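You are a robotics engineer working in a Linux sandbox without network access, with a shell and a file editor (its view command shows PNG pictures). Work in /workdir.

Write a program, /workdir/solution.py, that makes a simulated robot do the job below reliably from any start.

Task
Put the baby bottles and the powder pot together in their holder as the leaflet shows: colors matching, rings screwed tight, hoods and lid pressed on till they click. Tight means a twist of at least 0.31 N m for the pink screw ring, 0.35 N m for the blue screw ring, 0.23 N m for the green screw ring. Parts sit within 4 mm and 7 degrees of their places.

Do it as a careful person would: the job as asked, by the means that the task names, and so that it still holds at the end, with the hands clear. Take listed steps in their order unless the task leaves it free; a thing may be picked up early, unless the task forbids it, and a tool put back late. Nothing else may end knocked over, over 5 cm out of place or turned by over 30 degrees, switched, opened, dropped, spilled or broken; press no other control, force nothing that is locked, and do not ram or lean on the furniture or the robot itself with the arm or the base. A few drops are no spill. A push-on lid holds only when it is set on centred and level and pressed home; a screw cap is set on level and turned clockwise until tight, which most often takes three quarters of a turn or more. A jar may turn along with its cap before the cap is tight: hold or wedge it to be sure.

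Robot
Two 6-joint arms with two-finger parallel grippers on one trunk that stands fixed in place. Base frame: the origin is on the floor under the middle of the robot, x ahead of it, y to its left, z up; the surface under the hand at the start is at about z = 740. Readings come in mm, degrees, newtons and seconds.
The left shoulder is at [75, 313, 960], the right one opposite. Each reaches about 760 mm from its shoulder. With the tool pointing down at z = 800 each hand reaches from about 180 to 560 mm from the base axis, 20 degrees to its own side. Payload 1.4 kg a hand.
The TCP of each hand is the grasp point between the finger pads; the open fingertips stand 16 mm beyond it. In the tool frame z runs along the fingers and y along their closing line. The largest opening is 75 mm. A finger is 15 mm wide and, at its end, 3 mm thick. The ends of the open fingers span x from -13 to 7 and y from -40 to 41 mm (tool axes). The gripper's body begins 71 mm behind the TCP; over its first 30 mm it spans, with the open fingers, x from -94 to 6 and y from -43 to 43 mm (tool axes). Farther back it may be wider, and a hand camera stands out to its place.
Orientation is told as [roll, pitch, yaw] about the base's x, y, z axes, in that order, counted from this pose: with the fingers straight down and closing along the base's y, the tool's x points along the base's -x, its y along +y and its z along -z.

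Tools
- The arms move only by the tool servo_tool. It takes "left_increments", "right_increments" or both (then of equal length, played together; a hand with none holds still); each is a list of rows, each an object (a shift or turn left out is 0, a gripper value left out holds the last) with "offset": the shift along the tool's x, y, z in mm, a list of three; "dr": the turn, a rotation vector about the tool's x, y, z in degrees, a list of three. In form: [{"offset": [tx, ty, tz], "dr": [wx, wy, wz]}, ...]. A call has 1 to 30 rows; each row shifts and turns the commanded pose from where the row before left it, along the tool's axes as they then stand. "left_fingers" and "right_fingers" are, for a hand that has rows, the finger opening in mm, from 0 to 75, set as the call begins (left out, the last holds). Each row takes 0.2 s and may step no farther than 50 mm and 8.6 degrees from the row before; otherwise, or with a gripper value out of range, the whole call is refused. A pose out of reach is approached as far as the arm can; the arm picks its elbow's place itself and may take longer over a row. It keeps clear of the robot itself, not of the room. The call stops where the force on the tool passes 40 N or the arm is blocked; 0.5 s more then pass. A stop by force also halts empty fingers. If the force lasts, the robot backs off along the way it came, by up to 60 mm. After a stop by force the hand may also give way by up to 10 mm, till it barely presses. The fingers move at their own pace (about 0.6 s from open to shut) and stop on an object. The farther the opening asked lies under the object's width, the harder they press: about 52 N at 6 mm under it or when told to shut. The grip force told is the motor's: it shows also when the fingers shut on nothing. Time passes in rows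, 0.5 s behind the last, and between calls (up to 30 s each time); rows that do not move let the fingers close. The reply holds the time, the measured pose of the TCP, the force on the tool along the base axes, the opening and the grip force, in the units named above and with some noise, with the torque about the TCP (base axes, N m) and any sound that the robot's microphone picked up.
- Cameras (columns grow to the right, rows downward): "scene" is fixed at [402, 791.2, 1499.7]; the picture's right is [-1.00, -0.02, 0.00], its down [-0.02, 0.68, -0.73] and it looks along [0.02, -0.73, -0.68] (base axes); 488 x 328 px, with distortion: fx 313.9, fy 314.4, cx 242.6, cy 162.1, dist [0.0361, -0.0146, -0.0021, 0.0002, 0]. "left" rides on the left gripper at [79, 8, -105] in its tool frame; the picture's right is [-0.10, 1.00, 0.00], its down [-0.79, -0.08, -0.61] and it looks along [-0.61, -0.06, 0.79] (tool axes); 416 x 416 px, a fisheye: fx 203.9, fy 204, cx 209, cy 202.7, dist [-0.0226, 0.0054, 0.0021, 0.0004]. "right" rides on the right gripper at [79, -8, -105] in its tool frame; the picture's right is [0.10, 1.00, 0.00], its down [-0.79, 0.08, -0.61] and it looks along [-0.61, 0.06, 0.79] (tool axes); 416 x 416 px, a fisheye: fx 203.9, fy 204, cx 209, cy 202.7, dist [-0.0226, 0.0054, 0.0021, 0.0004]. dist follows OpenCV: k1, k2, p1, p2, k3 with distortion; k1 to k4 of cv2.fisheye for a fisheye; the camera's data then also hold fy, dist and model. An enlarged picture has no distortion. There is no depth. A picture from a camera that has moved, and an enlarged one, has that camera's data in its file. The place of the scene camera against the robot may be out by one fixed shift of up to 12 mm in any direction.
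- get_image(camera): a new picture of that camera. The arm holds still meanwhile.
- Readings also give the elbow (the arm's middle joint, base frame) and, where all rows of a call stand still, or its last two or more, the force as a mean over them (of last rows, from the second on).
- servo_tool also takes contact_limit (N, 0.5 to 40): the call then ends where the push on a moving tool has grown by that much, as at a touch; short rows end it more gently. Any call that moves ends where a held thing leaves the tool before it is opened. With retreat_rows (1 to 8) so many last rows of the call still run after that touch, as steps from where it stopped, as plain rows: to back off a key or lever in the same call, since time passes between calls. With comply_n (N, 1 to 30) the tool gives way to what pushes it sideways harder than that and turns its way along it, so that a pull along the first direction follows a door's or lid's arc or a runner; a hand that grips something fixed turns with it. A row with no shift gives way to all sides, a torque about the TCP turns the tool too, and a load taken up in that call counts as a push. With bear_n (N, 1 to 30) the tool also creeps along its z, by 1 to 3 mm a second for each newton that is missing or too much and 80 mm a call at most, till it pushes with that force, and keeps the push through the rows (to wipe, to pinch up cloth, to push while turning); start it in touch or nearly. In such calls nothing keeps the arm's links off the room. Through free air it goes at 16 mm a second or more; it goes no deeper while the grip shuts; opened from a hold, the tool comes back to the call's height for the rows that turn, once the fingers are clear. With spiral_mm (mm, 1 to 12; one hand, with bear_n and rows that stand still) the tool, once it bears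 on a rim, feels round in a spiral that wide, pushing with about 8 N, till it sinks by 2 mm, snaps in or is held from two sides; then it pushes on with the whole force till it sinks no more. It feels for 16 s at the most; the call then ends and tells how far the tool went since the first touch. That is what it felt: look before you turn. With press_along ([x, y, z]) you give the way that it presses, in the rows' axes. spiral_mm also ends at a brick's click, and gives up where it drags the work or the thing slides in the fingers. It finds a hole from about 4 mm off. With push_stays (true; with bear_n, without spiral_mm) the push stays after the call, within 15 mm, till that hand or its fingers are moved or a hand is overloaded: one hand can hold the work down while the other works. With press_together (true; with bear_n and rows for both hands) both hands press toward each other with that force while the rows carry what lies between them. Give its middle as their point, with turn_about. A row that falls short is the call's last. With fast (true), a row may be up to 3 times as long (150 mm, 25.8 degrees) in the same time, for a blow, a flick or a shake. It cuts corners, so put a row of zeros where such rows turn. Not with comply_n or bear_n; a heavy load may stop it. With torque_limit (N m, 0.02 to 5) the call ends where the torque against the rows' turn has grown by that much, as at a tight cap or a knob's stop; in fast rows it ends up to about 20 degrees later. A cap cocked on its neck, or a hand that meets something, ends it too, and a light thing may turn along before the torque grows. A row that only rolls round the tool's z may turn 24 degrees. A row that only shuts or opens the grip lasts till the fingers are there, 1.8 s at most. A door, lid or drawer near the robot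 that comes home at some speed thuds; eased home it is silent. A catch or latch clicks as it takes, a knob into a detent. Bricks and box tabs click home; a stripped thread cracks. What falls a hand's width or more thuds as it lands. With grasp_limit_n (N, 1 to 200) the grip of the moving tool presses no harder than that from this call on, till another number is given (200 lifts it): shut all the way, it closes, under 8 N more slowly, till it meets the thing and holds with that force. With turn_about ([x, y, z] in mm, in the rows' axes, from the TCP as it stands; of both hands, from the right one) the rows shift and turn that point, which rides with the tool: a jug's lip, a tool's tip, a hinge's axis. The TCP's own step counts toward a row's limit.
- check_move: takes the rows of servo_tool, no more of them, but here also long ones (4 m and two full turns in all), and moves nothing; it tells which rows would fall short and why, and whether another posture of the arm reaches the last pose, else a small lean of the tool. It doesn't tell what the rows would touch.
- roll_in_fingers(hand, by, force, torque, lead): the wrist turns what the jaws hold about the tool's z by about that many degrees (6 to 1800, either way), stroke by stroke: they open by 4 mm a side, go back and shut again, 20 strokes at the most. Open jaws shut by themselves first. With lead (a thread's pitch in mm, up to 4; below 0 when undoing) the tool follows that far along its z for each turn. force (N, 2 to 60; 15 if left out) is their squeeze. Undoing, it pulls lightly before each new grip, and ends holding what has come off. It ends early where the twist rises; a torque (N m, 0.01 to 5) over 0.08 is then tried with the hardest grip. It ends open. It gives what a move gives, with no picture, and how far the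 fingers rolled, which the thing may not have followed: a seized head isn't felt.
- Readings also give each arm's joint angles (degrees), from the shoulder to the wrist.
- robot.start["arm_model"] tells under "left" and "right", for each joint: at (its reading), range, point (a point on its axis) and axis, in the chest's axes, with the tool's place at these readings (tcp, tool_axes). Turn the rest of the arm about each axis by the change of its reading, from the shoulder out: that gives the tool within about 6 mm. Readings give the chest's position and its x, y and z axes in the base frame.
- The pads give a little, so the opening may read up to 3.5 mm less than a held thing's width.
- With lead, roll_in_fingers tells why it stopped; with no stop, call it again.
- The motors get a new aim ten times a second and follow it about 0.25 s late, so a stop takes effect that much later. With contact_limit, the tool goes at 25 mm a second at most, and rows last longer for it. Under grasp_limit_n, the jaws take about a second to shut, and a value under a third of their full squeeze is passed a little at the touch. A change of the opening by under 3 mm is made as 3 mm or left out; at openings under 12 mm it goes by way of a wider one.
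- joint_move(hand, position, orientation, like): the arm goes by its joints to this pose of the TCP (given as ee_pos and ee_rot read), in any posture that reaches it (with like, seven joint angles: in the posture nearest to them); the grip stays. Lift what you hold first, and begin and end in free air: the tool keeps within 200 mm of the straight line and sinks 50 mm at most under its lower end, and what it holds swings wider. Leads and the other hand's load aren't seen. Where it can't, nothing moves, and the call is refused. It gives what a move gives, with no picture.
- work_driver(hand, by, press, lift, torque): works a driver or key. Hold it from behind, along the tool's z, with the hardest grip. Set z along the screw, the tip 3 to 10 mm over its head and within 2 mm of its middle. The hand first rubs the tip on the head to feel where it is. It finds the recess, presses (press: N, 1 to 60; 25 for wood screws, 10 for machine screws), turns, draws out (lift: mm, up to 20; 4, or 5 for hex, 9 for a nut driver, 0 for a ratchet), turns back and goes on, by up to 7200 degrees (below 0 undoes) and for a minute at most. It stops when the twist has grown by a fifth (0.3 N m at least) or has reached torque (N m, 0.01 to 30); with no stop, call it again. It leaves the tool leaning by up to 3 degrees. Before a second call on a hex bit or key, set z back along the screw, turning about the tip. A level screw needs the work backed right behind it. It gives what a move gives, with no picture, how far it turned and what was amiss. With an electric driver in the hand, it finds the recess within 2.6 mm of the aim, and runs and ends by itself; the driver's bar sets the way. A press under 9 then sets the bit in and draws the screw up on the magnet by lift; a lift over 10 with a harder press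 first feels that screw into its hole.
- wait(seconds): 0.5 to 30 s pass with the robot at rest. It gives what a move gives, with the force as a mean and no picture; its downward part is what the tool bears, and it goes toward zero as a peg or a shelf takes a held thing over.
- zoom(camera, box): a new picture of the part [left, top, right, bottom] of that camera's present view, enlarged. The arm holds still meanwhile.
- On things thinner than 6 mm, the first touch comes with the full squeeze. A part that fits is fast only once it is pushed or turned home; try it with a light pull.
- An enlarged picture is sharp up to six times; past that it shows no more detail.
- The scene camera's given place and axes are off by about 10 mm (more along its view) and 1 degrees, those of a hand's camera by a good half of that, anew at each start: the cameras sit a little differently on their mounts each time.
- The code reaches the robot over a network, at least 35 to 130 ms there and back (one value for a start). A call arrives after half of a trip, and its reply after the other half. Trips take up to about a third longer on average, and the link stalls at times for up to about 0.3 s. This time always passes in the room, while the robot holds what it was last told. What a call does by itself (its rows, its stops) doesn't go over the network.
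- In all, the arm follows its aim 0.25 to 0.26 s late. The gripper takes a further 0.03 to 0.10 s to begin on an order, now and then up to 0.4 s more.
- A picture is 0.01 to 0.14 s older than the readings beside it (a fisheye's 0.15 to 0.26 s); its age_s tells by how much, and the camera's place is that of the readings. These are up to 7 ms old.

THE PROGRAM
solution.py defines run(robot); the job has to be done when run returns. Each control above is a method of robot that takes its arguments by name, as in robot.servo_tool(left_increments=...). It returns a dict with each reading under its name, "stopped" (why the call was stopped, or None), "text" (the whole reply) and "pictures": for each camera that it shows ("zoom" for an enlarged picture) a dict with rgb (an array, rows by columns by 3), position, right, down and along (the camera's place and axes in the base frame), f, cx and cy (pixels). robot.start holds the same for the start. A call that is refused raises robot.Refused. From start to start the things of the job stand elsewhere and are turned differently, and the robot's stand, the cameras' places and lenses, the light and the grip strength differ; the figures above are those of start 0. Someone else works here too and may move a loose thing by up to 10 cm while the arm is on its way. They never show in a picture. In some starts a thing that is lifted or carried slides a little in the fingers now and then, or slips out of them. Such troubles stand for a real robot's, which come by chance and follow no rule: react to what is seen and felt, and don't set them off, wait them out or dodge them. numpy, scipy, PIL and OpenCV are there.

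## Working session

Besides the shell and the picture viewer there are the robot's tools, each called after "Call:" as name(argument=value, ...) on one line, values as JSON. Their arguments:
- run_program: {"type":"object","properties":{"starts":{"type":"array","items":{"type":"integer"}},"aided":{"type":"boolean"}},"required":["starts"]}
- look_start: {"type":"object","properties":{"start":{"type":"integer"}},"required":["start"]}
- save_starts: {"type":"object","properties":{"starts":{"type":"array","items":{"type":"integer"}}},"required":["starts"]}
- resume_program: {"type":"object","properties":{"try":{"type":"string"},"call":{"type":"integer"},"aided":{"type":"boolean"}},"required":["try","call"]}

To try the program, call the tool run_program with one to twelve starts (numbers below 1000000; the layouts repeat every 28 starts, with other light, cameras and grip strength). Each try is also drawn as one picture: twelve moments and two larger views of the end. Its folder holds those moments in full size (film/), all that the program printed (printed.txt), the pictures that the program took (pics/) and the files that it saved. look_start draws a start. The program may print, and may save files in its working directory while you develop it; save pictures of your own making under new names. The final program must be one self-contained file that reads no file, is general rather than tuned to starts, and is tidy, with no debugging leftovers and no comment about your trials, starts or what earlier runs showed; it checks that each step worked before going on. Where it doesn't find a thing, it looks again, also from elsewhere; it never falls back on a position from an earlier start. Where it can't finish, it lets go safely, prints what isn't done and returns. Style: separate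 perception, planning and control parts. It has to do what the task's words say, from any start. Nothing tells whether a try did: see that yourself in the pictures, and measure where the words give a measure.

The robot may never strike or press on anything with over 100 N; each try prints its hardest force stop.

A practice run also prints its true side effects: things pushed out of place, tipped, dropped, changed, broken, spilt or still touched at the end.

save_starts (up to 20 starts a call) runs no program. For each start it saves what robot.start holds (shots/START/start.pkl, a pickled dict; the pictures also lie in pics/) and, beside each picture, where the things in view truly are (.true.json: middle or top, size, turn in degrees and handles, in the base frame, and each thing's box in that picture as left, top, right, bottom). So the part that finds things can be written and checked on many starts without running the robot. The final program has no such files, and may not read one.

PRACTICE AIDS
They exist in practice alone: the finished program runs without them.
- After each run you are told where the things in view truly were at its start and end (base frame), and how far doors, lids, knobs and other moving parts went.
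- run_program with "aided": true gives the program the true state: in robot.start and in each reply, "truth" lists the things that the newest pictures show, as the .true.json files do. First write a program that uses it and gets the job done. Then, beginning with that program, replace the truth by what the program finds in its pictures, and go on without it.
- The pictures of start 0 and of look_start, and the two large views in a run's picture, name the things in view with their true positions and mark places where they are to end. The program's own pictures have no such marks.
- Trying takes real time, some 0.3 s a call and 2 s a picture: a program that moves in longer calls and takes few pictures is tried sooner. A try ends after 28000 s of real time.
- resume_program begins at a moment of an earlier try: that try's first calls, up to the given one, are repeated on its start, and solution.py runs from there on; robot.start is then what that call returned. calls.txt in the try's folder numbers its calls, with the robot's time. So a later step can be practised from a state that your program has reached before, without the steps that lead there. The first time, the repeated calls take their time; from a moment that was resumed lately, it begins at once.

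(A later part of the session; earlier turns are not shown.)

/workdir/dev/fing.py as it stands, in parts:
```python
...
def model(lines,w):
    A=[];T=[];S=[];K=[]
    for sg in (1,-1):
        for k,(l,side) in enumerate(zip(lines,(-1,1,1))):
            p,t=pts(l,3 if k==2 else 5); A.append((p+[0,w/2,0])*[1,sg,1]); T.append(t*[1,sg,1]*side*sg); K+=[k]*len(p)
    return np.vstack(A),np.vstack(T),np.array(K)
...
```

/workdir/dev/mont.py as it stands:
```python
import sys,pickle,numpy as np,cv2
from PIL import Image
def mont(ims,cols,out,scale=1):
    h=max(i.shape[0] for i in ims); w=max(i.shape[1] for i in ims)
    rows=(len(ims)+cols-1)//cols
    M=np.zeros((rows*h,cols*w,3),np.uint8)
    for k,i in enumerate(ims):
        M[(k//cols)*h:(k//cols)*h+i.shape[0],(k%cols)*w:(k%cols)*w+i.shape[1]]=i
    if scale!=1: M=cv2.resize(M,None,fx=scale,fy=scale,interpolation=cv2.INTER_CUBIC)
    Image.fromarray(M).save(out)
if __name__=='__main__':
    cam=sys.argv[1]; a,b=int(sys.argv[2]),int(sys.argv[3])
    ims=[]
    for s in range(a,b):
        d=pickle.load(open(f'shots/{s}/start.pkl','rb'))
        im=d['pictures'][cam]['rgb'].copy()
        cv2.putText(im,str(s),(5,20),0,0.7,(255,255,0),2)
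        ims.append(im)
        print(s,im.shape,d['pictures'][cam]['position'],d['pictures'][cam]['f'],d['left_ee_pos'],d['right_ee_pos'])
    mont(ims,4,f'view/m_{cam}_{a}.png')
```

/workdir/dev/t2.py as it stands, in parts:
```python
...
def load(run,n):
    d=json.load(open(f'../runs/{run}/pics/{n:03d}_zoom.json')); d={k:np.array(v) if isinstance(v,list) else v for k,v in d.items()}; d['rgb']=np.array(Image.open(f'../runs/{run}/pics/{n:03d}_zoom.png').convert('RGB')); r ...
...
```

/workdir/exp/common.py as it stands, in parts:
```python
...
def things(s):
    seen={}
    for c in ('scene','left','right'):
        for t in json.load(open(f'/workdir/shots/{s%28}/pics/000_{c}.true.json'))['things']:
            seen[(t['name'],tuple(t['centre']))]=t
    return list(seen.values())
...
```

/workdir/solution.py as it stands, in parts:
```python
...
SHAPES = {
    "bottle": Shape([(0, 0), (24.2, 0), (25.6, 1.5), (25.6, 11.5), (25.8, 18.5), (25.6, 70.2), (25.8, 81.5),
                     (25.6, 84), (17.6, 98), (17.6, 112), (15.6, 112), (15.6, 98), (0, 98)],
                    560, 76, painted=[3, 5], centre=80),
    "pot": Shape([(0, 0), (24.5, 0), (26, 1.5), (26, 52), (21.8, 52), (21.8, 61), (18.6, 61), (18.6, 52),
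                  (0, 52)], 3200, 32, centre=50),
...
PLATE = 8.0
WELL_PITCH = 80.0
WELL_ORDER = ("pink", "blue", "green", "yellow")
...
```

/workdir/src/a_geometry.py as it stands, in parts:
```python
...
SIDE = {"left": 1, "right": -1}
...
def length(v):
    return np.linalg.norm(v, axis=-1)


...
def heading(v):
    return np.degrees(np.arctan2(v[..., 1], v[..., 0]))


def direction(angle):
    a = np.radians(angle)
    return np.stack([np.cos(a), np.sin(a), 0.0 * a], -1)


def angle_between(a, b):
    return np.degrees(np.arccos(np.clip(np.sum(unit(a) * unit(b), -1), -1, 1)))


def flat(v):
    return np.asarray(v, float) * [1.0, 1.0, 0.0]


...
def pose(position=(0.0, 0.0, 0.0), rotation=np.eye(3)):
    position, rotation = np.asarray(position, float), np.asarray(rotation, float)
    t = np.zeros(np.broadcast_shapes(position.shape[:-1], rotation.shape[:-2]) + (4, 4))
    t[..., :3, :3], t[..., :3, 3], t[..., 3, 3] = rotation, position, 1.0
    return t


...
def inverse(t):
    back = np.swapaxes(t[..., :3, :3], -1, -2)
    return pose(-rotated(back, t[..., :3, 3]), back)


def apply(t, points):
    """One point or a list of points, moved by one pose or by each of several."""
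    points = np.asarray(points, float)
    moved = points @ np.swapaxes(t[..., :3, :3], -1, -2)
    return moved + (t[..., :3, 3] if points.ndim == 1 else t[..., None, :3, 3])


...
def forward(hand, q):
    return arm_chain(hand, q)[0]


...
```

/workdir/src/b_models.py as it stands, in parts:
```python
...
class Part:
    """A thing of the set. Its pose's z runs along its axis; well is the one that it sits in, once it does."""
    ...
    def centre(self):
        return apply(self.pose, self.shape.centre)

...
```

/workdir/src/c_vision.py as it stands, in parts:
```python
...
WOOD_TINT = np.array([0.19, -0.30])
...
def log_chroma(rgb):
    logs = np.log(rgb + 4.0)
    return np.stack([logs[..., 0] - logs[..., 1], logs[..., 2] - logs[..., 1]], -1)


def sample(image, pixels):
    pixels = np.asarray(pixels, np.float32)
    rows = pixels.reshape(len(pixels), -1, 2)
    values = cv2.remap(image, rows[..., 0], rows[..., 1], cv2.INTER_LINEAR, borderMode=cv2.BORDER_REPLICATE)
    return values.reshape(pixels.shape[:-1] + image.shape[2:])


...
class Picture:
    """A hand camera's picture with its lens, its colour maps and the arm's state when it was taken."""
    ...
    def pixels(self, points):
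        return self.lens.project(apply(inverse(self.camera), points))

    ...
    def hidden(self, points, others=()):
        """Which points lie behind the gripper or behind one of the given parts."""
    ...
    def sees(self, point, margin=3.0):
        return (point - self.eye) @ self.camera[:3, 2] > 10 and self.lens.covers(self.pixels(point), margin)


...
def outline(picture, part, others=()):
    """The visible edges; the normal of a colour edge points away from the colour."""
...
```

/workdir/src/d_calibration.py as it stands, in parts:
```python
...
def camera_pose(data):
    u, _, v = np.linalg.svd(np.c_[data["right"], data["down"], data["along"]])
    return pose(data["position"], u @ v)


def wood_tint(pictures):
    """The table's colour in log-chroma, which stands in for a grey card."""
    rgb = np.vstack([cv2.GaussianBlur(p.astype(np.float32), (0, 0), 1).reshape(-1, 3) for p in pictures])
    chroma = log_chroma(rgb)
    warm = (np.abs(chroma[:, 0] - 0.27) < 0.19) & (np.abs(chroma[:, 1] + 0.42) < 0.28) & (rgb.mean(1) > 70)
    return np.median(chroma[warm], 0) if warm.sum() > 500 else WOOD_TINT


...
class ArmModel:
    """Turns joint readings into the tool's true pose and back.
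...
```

View /workdir/start0/pics/000_scene.png

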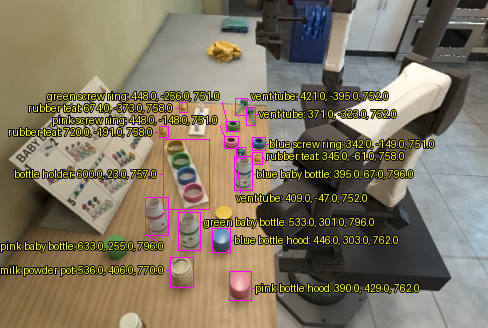

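```bash
cd /workdir; cat dev/top.py dev/lay.py; ls view | head -80; python3 - <<'E'
import json
T=json.load(open('/workdir/shots/0/pics/000_scene.true.json'))
print(T.keys())
for t in T['things'][:4]: print(t)
print([t['name'] for t in T['things']])
E
```

```text
from lib import *
ims=[]
for s in range(int(sys.argv[1]),int(sys.argv[2])):
    d=pickle.load(open(f'/workdir/shots/{s}/start.pkl','rb'))['pictures']['scene']
    xs=np.arange(950,50,-2.4); ys=np.arange(900,-900,-2.4)
    P=np.stack(np.broadcast_arrays(xs[:,None],ys[None],745.),-1)
    v=apply(inverse(campose(d)),P.reshape(-1,3))
    K=np.array([[d['f'],0,d['cx']],[0,d['fy'],d['cy']],[0,0,1]])
    px=cv2.projectPoints(v,np.zeros(3),np.zeros(3),K,np.array(d['dist']))[0].reshape(len(xs),len(ys),2).astype(np.float32)
    im=cv2.remap(d['rgb'],px[...,0],px[...,1],cv2.INTER_CUBIC)
    for y in(300,-300): cv2.circle(im,(int((900-y)/2.4),int((950-60)/2.4)),int(460/2.4),(255,255,255),1)
    cv2.putText(im,str(s),(5,25),0,0.9,(255,255,0),2); ims.append(im[:,90:-60])
mont(ims,3,'/workdir/view/a.png')
import json,numpy as np,cv2
from mont import mont
def things(s):
    seen={}
    for c in ('scene','left','right'):
        for t in json.load(open(f'/workdir/shots/{s}/pics/000_{c}.true.json'))['things']:
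            seen[(t['name'],tuple(t['centre']))]=t
    return list(seen.values())
if __name__=='__main__':
  ims=[]
  for s in range(28):
    k=0.33
    im=np.full((250,480,3),255,np.uint8)
    P=lambda x,y:(int(240-y*k),int(250-(x-150)*k))
    for sy in (300,-300):
        for r in (490,570): cv2.circle(im,P(60,sy),int(r*k),(200,200,200),1)
    for t in things(s):
        x,y,z=t['centre']; n=t['name']
        col=(255,0,150) if 'pink' in n else (0,0,255) if 'blue' in n else (0,160,0) if 'green' in n else (255,150,0) if 'teat' in n else (0,160,160) if 'vent' in n else (100,100,0)
        if 'holder' in n:
            a=np.radians(t['yaw'])
            for i,c in enumerate([(255,0,150),(0,0,255),(0,160,0),(200,200,0)]):
                d=(i-1.5)*76
                cv2.circle(im,P(x+d*np.cos(a),y+d*np.sin(a)),int(32*k),c,2)
            print(s,'holder',x,y,t['yaw'],end=' | ')
        elif 'vent' in n:
            cv2.drawMarker(im,P(x,y),col,cv2.MARKER_CROSS,14,2); cv2.putText(im,str(t['tilt']),P(x,y-20),0,0.4,col)
            print((x,y,z,t['tilt']),end=' ')
        else:
            cv2.circle(im,P(x,y),int(t['size'][0]/2*k),col,-1 if 'ring' not in n else 2)
            if 'baby' in n: cv2.putText(im,'B',P(x-12,y+12),0,0.4,(255,255,255))
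    print()
    cv2.putText(im,str(s),(5,20),0,0.7,(0,0,0),2); cv2.rectangle(im,(0,0),(479,249),(0,0,0))
    ims.append(im)
  mont(ims,4,'/workdir/view/lay.png')
  for s in (0,28,56,1,29): print(s,[(t['name'][:6],t['centre']) for t in things(s)][:6])
a.png
b.png
lay.png
m_left_0.png
m_right_0.png
m_scene_0.png
m_scene_12.png
p2.png
p20.png
p8.png
t0.png
t1.png
dict_keys(['time_s', 'things'])
{'name': 'bottle holder', 'centre': [600.0, 23.0, 757.0], 'size': [320.0, 80.0, 34.0], 'yaw': -66.0, 'tilt': 0, 'foot_top_z': [740.0, 774.0], 'box': [163, 139, 209, 209]}
{'name': 'pink baby bottle', 'centre': [633.0, 255.0, 796.0], 'size': [52.0, 51.0, 112.0], 'yaw': 160.0, 'tilt': 0, 'foot_top_z': [740.0, 852.0], 'box': [145, 197, 168, 235]}
{'name': 'vent tube', 'centre': [409.0, -47.0, 752.0], 'size': [35.0, 35.0, 100.0], 'yaw': 4.0, 'tilt': 81, 'foot_top_z': [720.0, 784.0], 'box': [236, 147, 245, 158]}
{'name': 'rubber teat', 'centre': [674.0, -373.0, 758.0], 'size': [35.0, 35.0, 36.0], 'yaw': 14.0, 'tilt': 0, 'foot_top_z': [740.0, 776.0], 'box': [179, 102, 187, 112]}
['bottle holder', 'pink baby bottle', 'vent tube', 'rubber teat', 'blue baby bottle', 'vent tube', 'rubber teat', 'green baby bottle', 'vent tube', 'rubber teat', 'milk powder pot', 'pink screw ring', 'pink bottle hood', 'blue screw ring', 'blue bottle hood', 'green screw ring']
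```

View /workdir/view/lay.png

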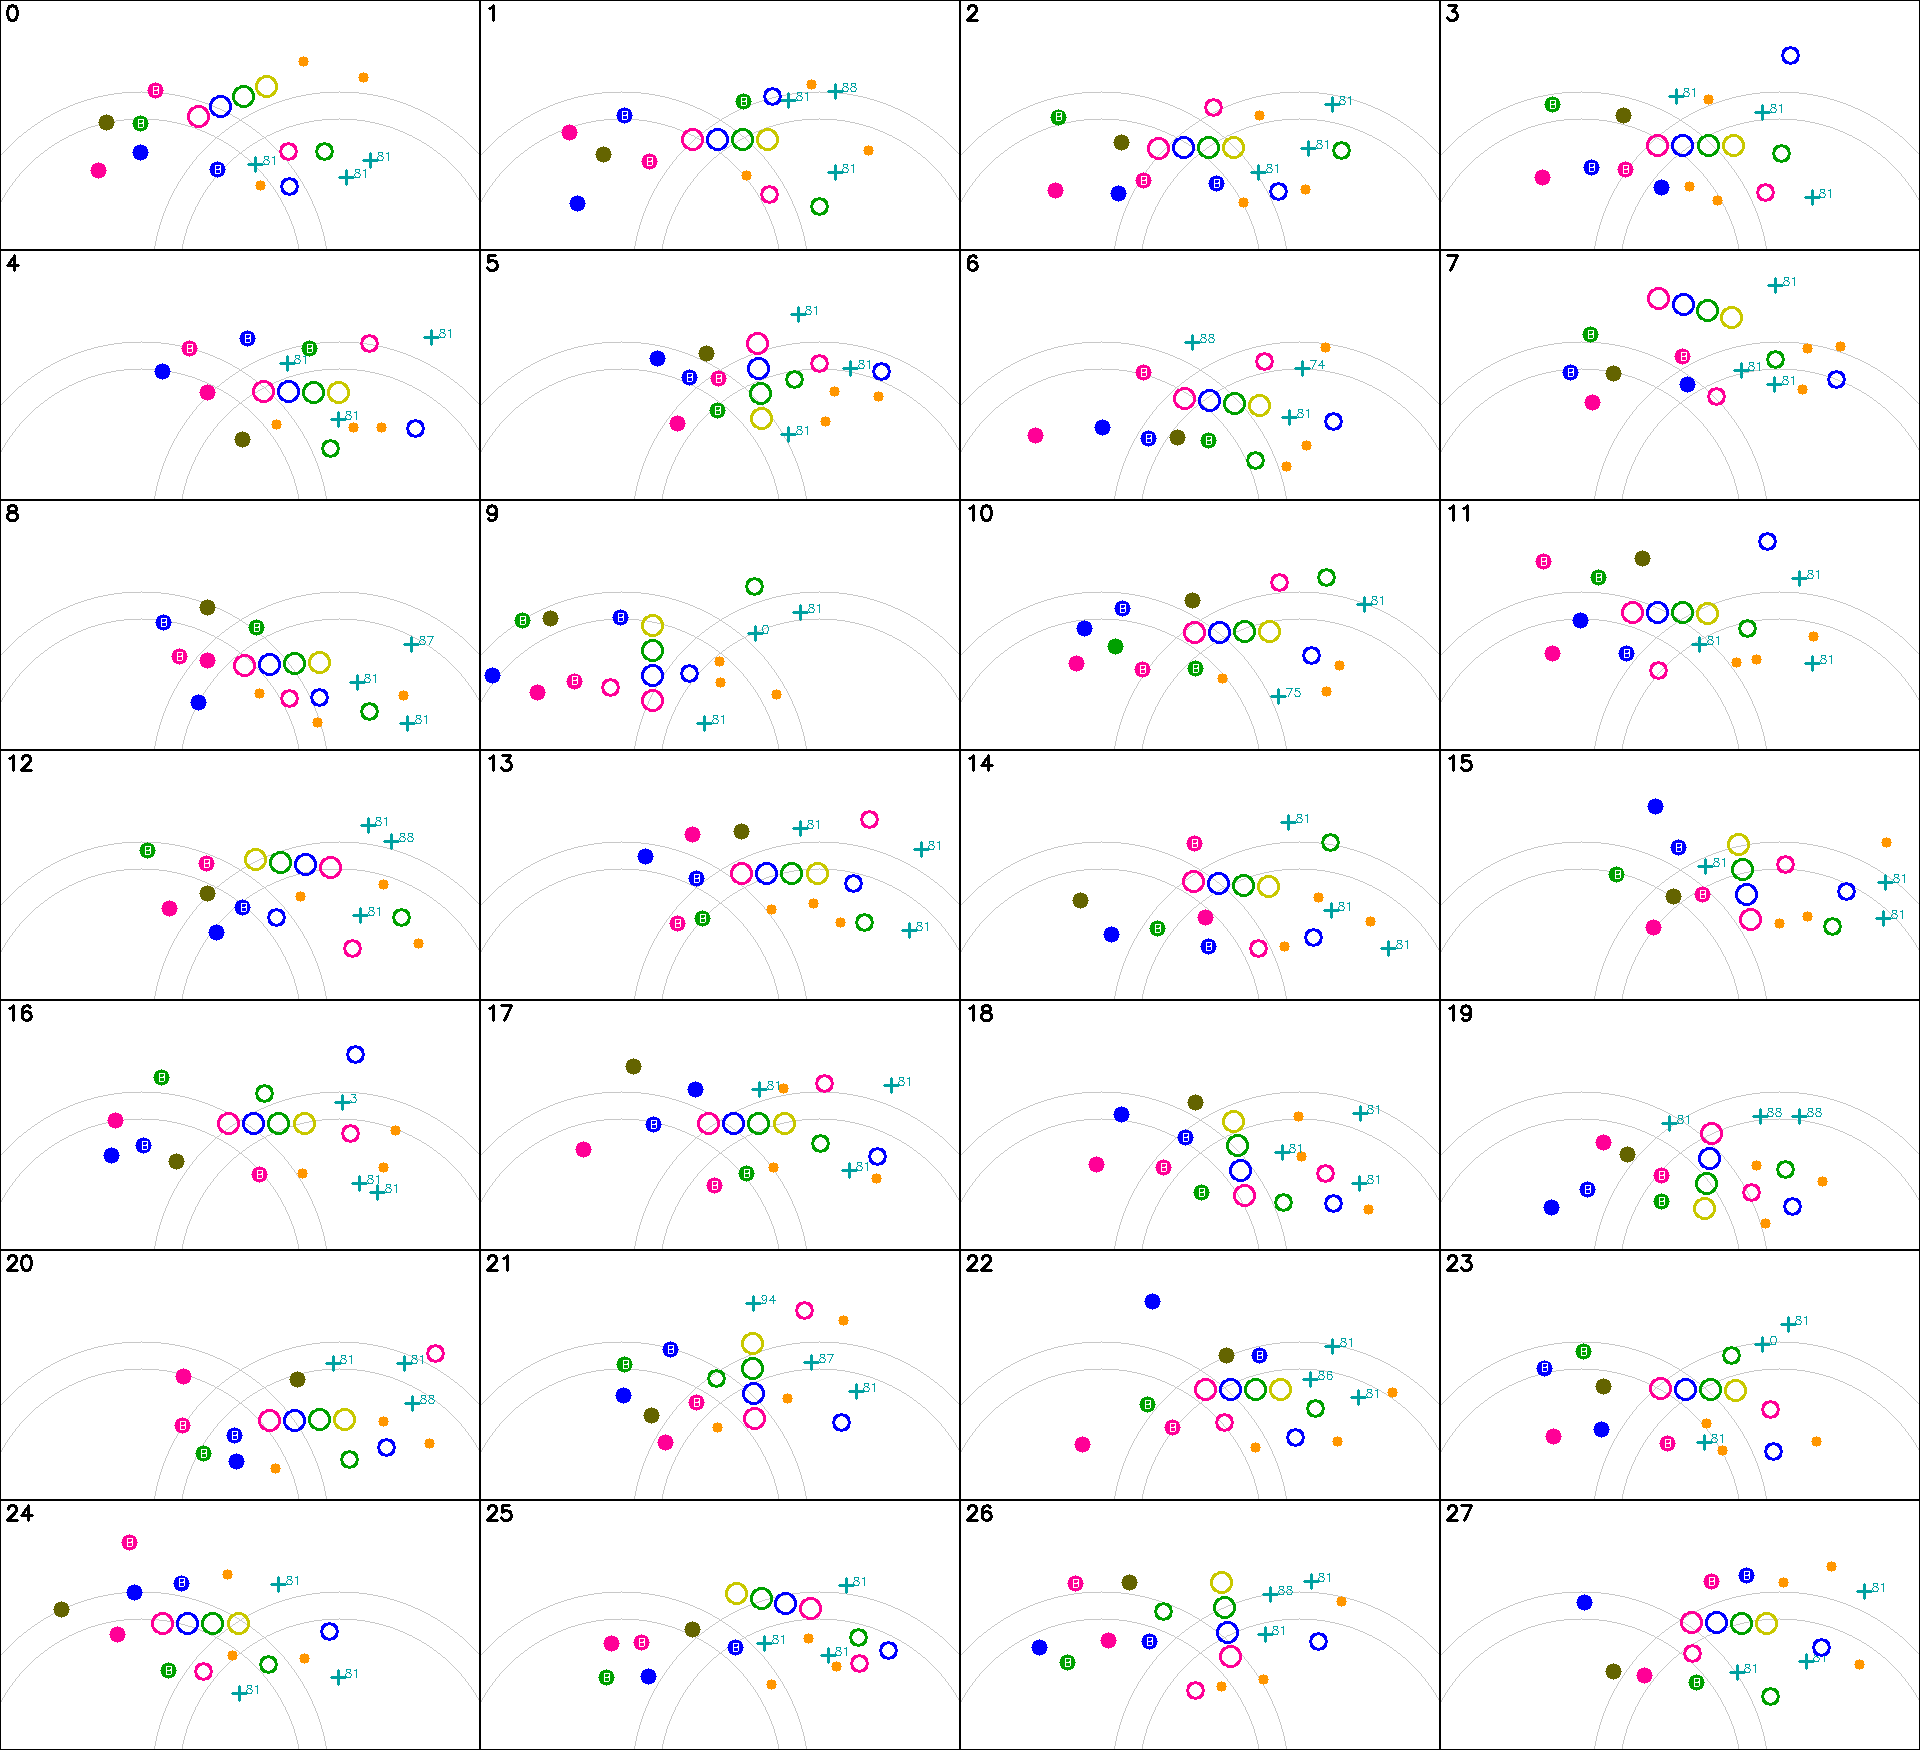

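```bash
cd /workdir/dev; python3 top.py 0 12; echo ok
```

```text
ok
```

View /workdir/view/a.png

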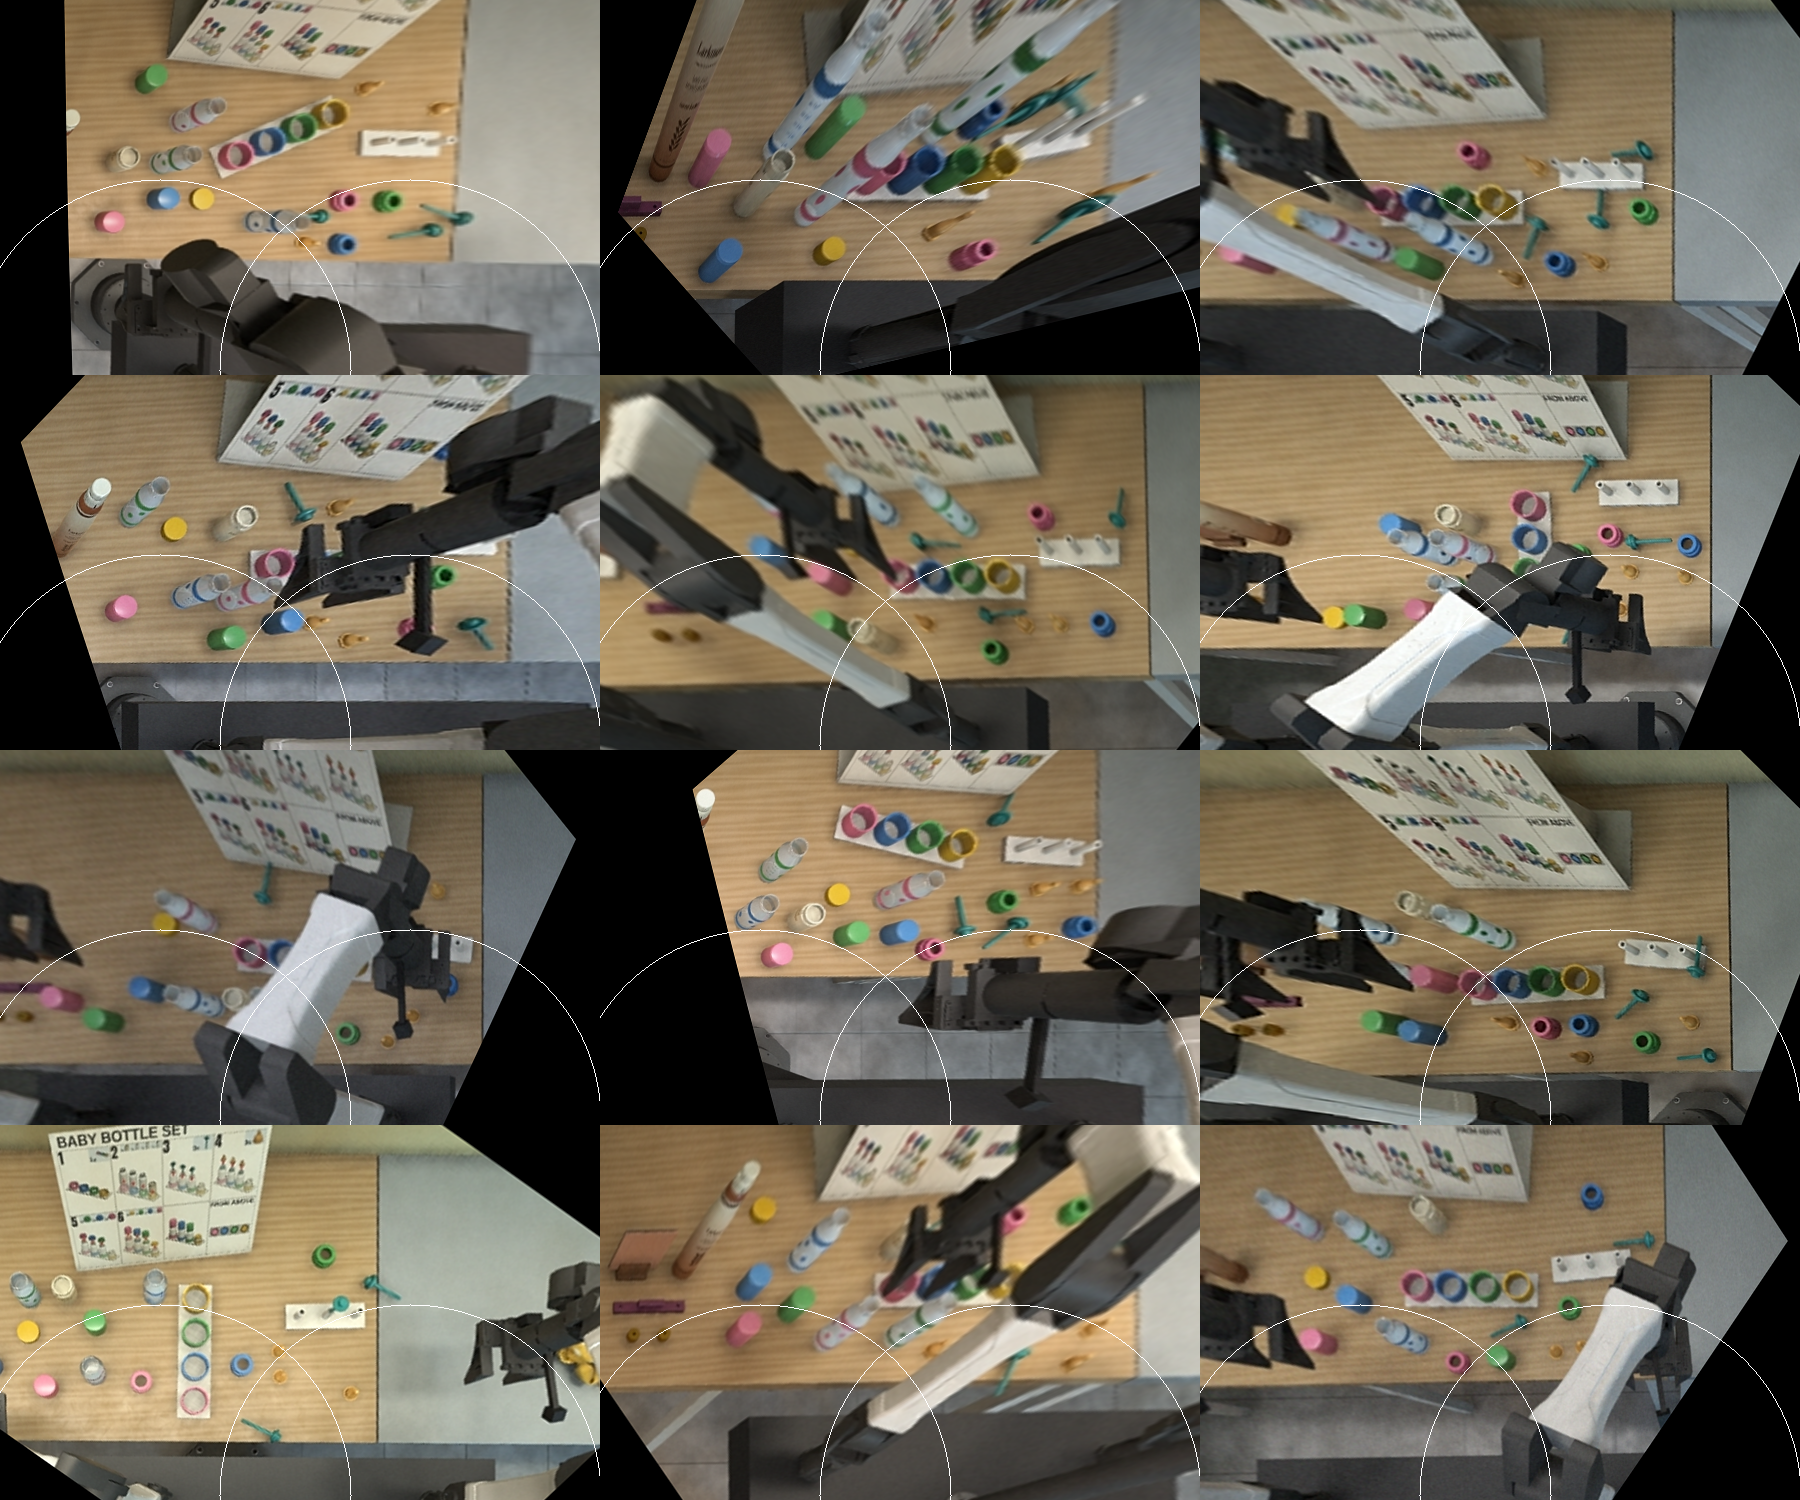

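```bash
cd /workdir/dev; cat > lib.py <<'E'
import glob,pickle,sys,json,time,os
for f in sorted(glob.glob('/workdir/src/[a-y]_*.py')): exec(compile(open(f).read(),f,'exec'))
np.set_printoptions(precision=2,suppress=True,linewidth=200)
from mont import mont
from PIL import Image
campose=camera_pose
def truth_parts(T):
    out=[]
    for t in T:
        n=t['name']; p=np.array(t['centre']); col=n.split()[0]; p0=np.array([p[0],p[1],t['foot_top_z'][0]])
        if 'holder' in n:
            for i,c in enumerate(WELL_ORDER): out.append(('well',c,pose(p0+direction(t['yaw'])*(i-1.5)*WELL_PITCH+PLATE*Z)))
        elif 'baby' in n: out.append(('bottle',col,pose(p0)))
        elif 'ring' in n: out.append(('ring',col,pose(p0)))
        elif 'hood' in n: out.append(('hood',col,pose(p0)))
        elif 'teat' in n: out.append(('teat','amber',pose(p0)))
        elif 'lid' in n: out.append(('lid','yellow',pose(p0)))
        elif 'pot' in n: out.append(('pot','cream',pose(p0)))
    return out
def draw(pic,parts,k=2,img=None,others=(),txt=None):
    im=cv2.resize(np.clip(pic.rgb,0,255).astype(np.uint8),None,fx=k,fy=k,interpolation=cv2.INTER_CUBIC) if img is None else img
    for i,part in enumerate(parts):
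        if not pic.sees(part.centre,-40): continue
        e=outline(pic,part,[p for p in others if p is not part])
        for p,c in zip(e.pixels,e.coloured):
            x,y=(p+.5)*k-.5; cv2.circle(im,(int(round(x*8)),int(round(y*8))),5,(255,0,0) if c else (0,255,255),-1,cv2.LINE_AA,3)
        if len(e.pixels) and txt: cv2.putText(im,txt[i],tuple((e.pixels.min(0)*k).astype(int)),0,0.4,(255,255,0))
    return im
def things(s):
    seen={}
    for c in ('scene','left','right'):
        for t in json.load(open(f'/workdir/shots/{s%28}/pics/000_{c}.true.json'))['things']:
            seen[(t['name'],tuple(t['centre']))]=t
    return list(seen.values())
class FakeArm: pass
def load_survey(s,run=None,cal=False):
    run=run or [r for r in ('011','023','024') if glob.glob(f'/workdir/runs/{r}_start{s}/log.pkl')][0]
    L=pickle.load(open(f'/workdir/runs/{run}_start{s}/log.pkl','rb')); pics=[]; arms={}
    for h in SIDE:
        l=[x for x in L if x['h']==h]; st=l[0]
        nominal=inverse(forward(h,st['q']))@camera_pose(st['pic'])
        old=pickle.load(open(f'/workdir/dev/stock{s}.pkl','rb'))[0][h]
        a=FakeArm(); a.model=ArmModel(h,old[1]); a.nominal=nominal
        if cal: a.model.errors=old[0].copy()
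        a.tint=wood_tint([x['pic']['rgb'] for x in l if x['tag']=='survey']); arms[h]=a
        for x in l:
            if x['tag']=='survey' or x['tag']=='start':
                a.q,a.slack,a.opening=x['q'],x['slack'],x['w']; pics.append(Picture(x['pic'],a))
    return arms,pics
def truth_list(s):
    out=[(k,c,apply(p,SHAPES[k].centre)) for k,c,p in truth_parts(things(s))]
    for t in things(s):
        if 'vent' in t['name']: out.append(('vent','teal',np.array(t['centre'],float)))
    return out
def old_parts(s): return [Part(*p) for p in pickle.load(open(f'/workdir/dev/stock{s}.pkl','rb'))[1]]
def gauge(parts,s):
    """similarity-free offset field: returns function truth->model"""
    A=[];B=[]
    for p in parts:
        for k,c,x in truth_list(s):
            if (k,c)==(p.kind,p.colour) and k in('ring','hood','well','bottle','pot') and length(x-p.centre)<40: A.append(x[:2]);B.append(p.centre[:2])
    A,B=np.array(A),np.array(B); a,b=A.mean(0),B.mean(0); u,_,v=np.linalg.svd((B-b).T@(A-a)); R=np.eye(3); R[:2,:2]=u@v
    return pose(np.r_[b,0]-R@np.r_[a,0],R)
E
cat > band.py <<'E'
from lib import *
rows={c:[] for c in ('pink','blue','green')}; ims=[]
for s in range(0,28,2):
    arms,pics=load_survey(s,cal=True); P=old_parts(s); G=gauge(P,s)
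    for k,c,p in truth_parts(things(s)):
        if k!='bottle': continue
        b=Part(k,c,G@p)
        for pic in pics:
            if not pic.sees(b.centre,30) or length(pic.eye-b.centre)>480: continue
            out=direction(heading(pic.eye-b.foot)+np.linspace(-50,50,9))
            pts=np.array([b.foot+25.7*out+z*Z for z in (76,60,45,88)])
            if pic.hidden(pts.reshape(-1,3),[q for q in P if length(flat(q.centre-b.centre))>30]).any(): continue
            ch=(log_chroma(sample(pic.rgb,pic.pixels(pts.reshape(-1,3)).reshape(4,9,2)))-pic.tint+WOOD_TINT)
            m=np.median(ch,1); steep=angle_between(pic.eye-b.centre,Z)
            rows[c].append(np.r_[m.ravel(),steep,s])
            if c=='blue' and len(ims)<40 and np.random.rand()<.5:
                x,y=pic.pixels(b.foot+60*Z).astype(int); ims.append(cv2.resize(cv2.getRectSubPix(pic.rgb,(70,70),(float(x),float(y))).clip(0,255).astype(np.uint8),None,fx=2.5,fy=2.5,interpolation=cv2.INTER_CUBIC))
for c,r in rows.items():
    r=np.array(r); print(c,len(r))
    for lo,hi in((0,25),(25,40),(40,80)):
        q=r[(r[:,8]>=lo)&(r[:,8]<hi)]
        if len(q): print(' steep',lo,len(q),'band',np.percentile(q[:,0],[10,50,90]),np.percentile(q[:,1],[10,50,90]),'body',np.percentile(q[:,4],[10,50,90]),np.percentile(q[:,5],[10,50,90]),'shoulder',np.median(q[:,6:8],0))
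mont(ims,10,'/workdir/view/a.png')
E
python3 band.py
```

```text
pink 82
 steep 0 13 band [0.12 0.16 0.23] [-0.1  -0.07  0.07] body [0.04 0.11 0.16] [-0.12 -0.09 -0.04] shoulder [ 0.1  -0.07]
 steep 25 33 band [0.13 0.32 0.44] [0.01 0.07 0.16] body [-0.02  0.03  0.1 ] [-0.09 -0.01  0.04] shoulder [-0.01  0.  ]
 steep 40 36 band [0.35 0.45 0.52] [0.05 0.1  0.17] body [-0.06  0.01  0.06] [-0.06 -0.02  0.07] shoulder [ 0.   -0.02]
blue 103
 steep 0 10 band [-0.1  -0.02  0.02] [-0.04  0.02  0.1 ] body [-0.03  0.03  0.06] [-0.08 -0.05  0.01] shoulder [-0.01 -0.03]
 steep 25 32 band [-0.3  -0.17 -0.07] [0.04 0.15 0.24] body [-0.06 -0.    0.05] [-0.08 -0.01  0.04] shoulder [-0.04  0.01]
 steep 40 61 band [-0.44 -0.34 -0.18] [0.16 0.25 0.33] body [-0.09 -0.03  0.02] [-0.04 -0.01  0.05] shoulder [-0.04 -0.01]
green 99
 steep 0 11 band [-0.13 -0.04  0.05] [-0.21 -0.13 -0.09] body [-0.01  0.05  0.07] [-0.15 -0.13 -0.08] shoulder [ 0.02 -0.1 ]
 steep 25 39 band [-0.4  -0.28 -0.14] [-0.38 -0.3  -0.19] body [-0.07 -0.02  0.05] [-0.1  -0.06  0.  ] shoulder [-0.05 -0.03]
 steep 40 49 band [-0.49 -0.38 -0.27] [-0.48 -0.41 -0.3 ] body [-0.1  -0.04  0.03] [-0.09 -0.04  0.04] shoulder [-0.05 -0.02]
```

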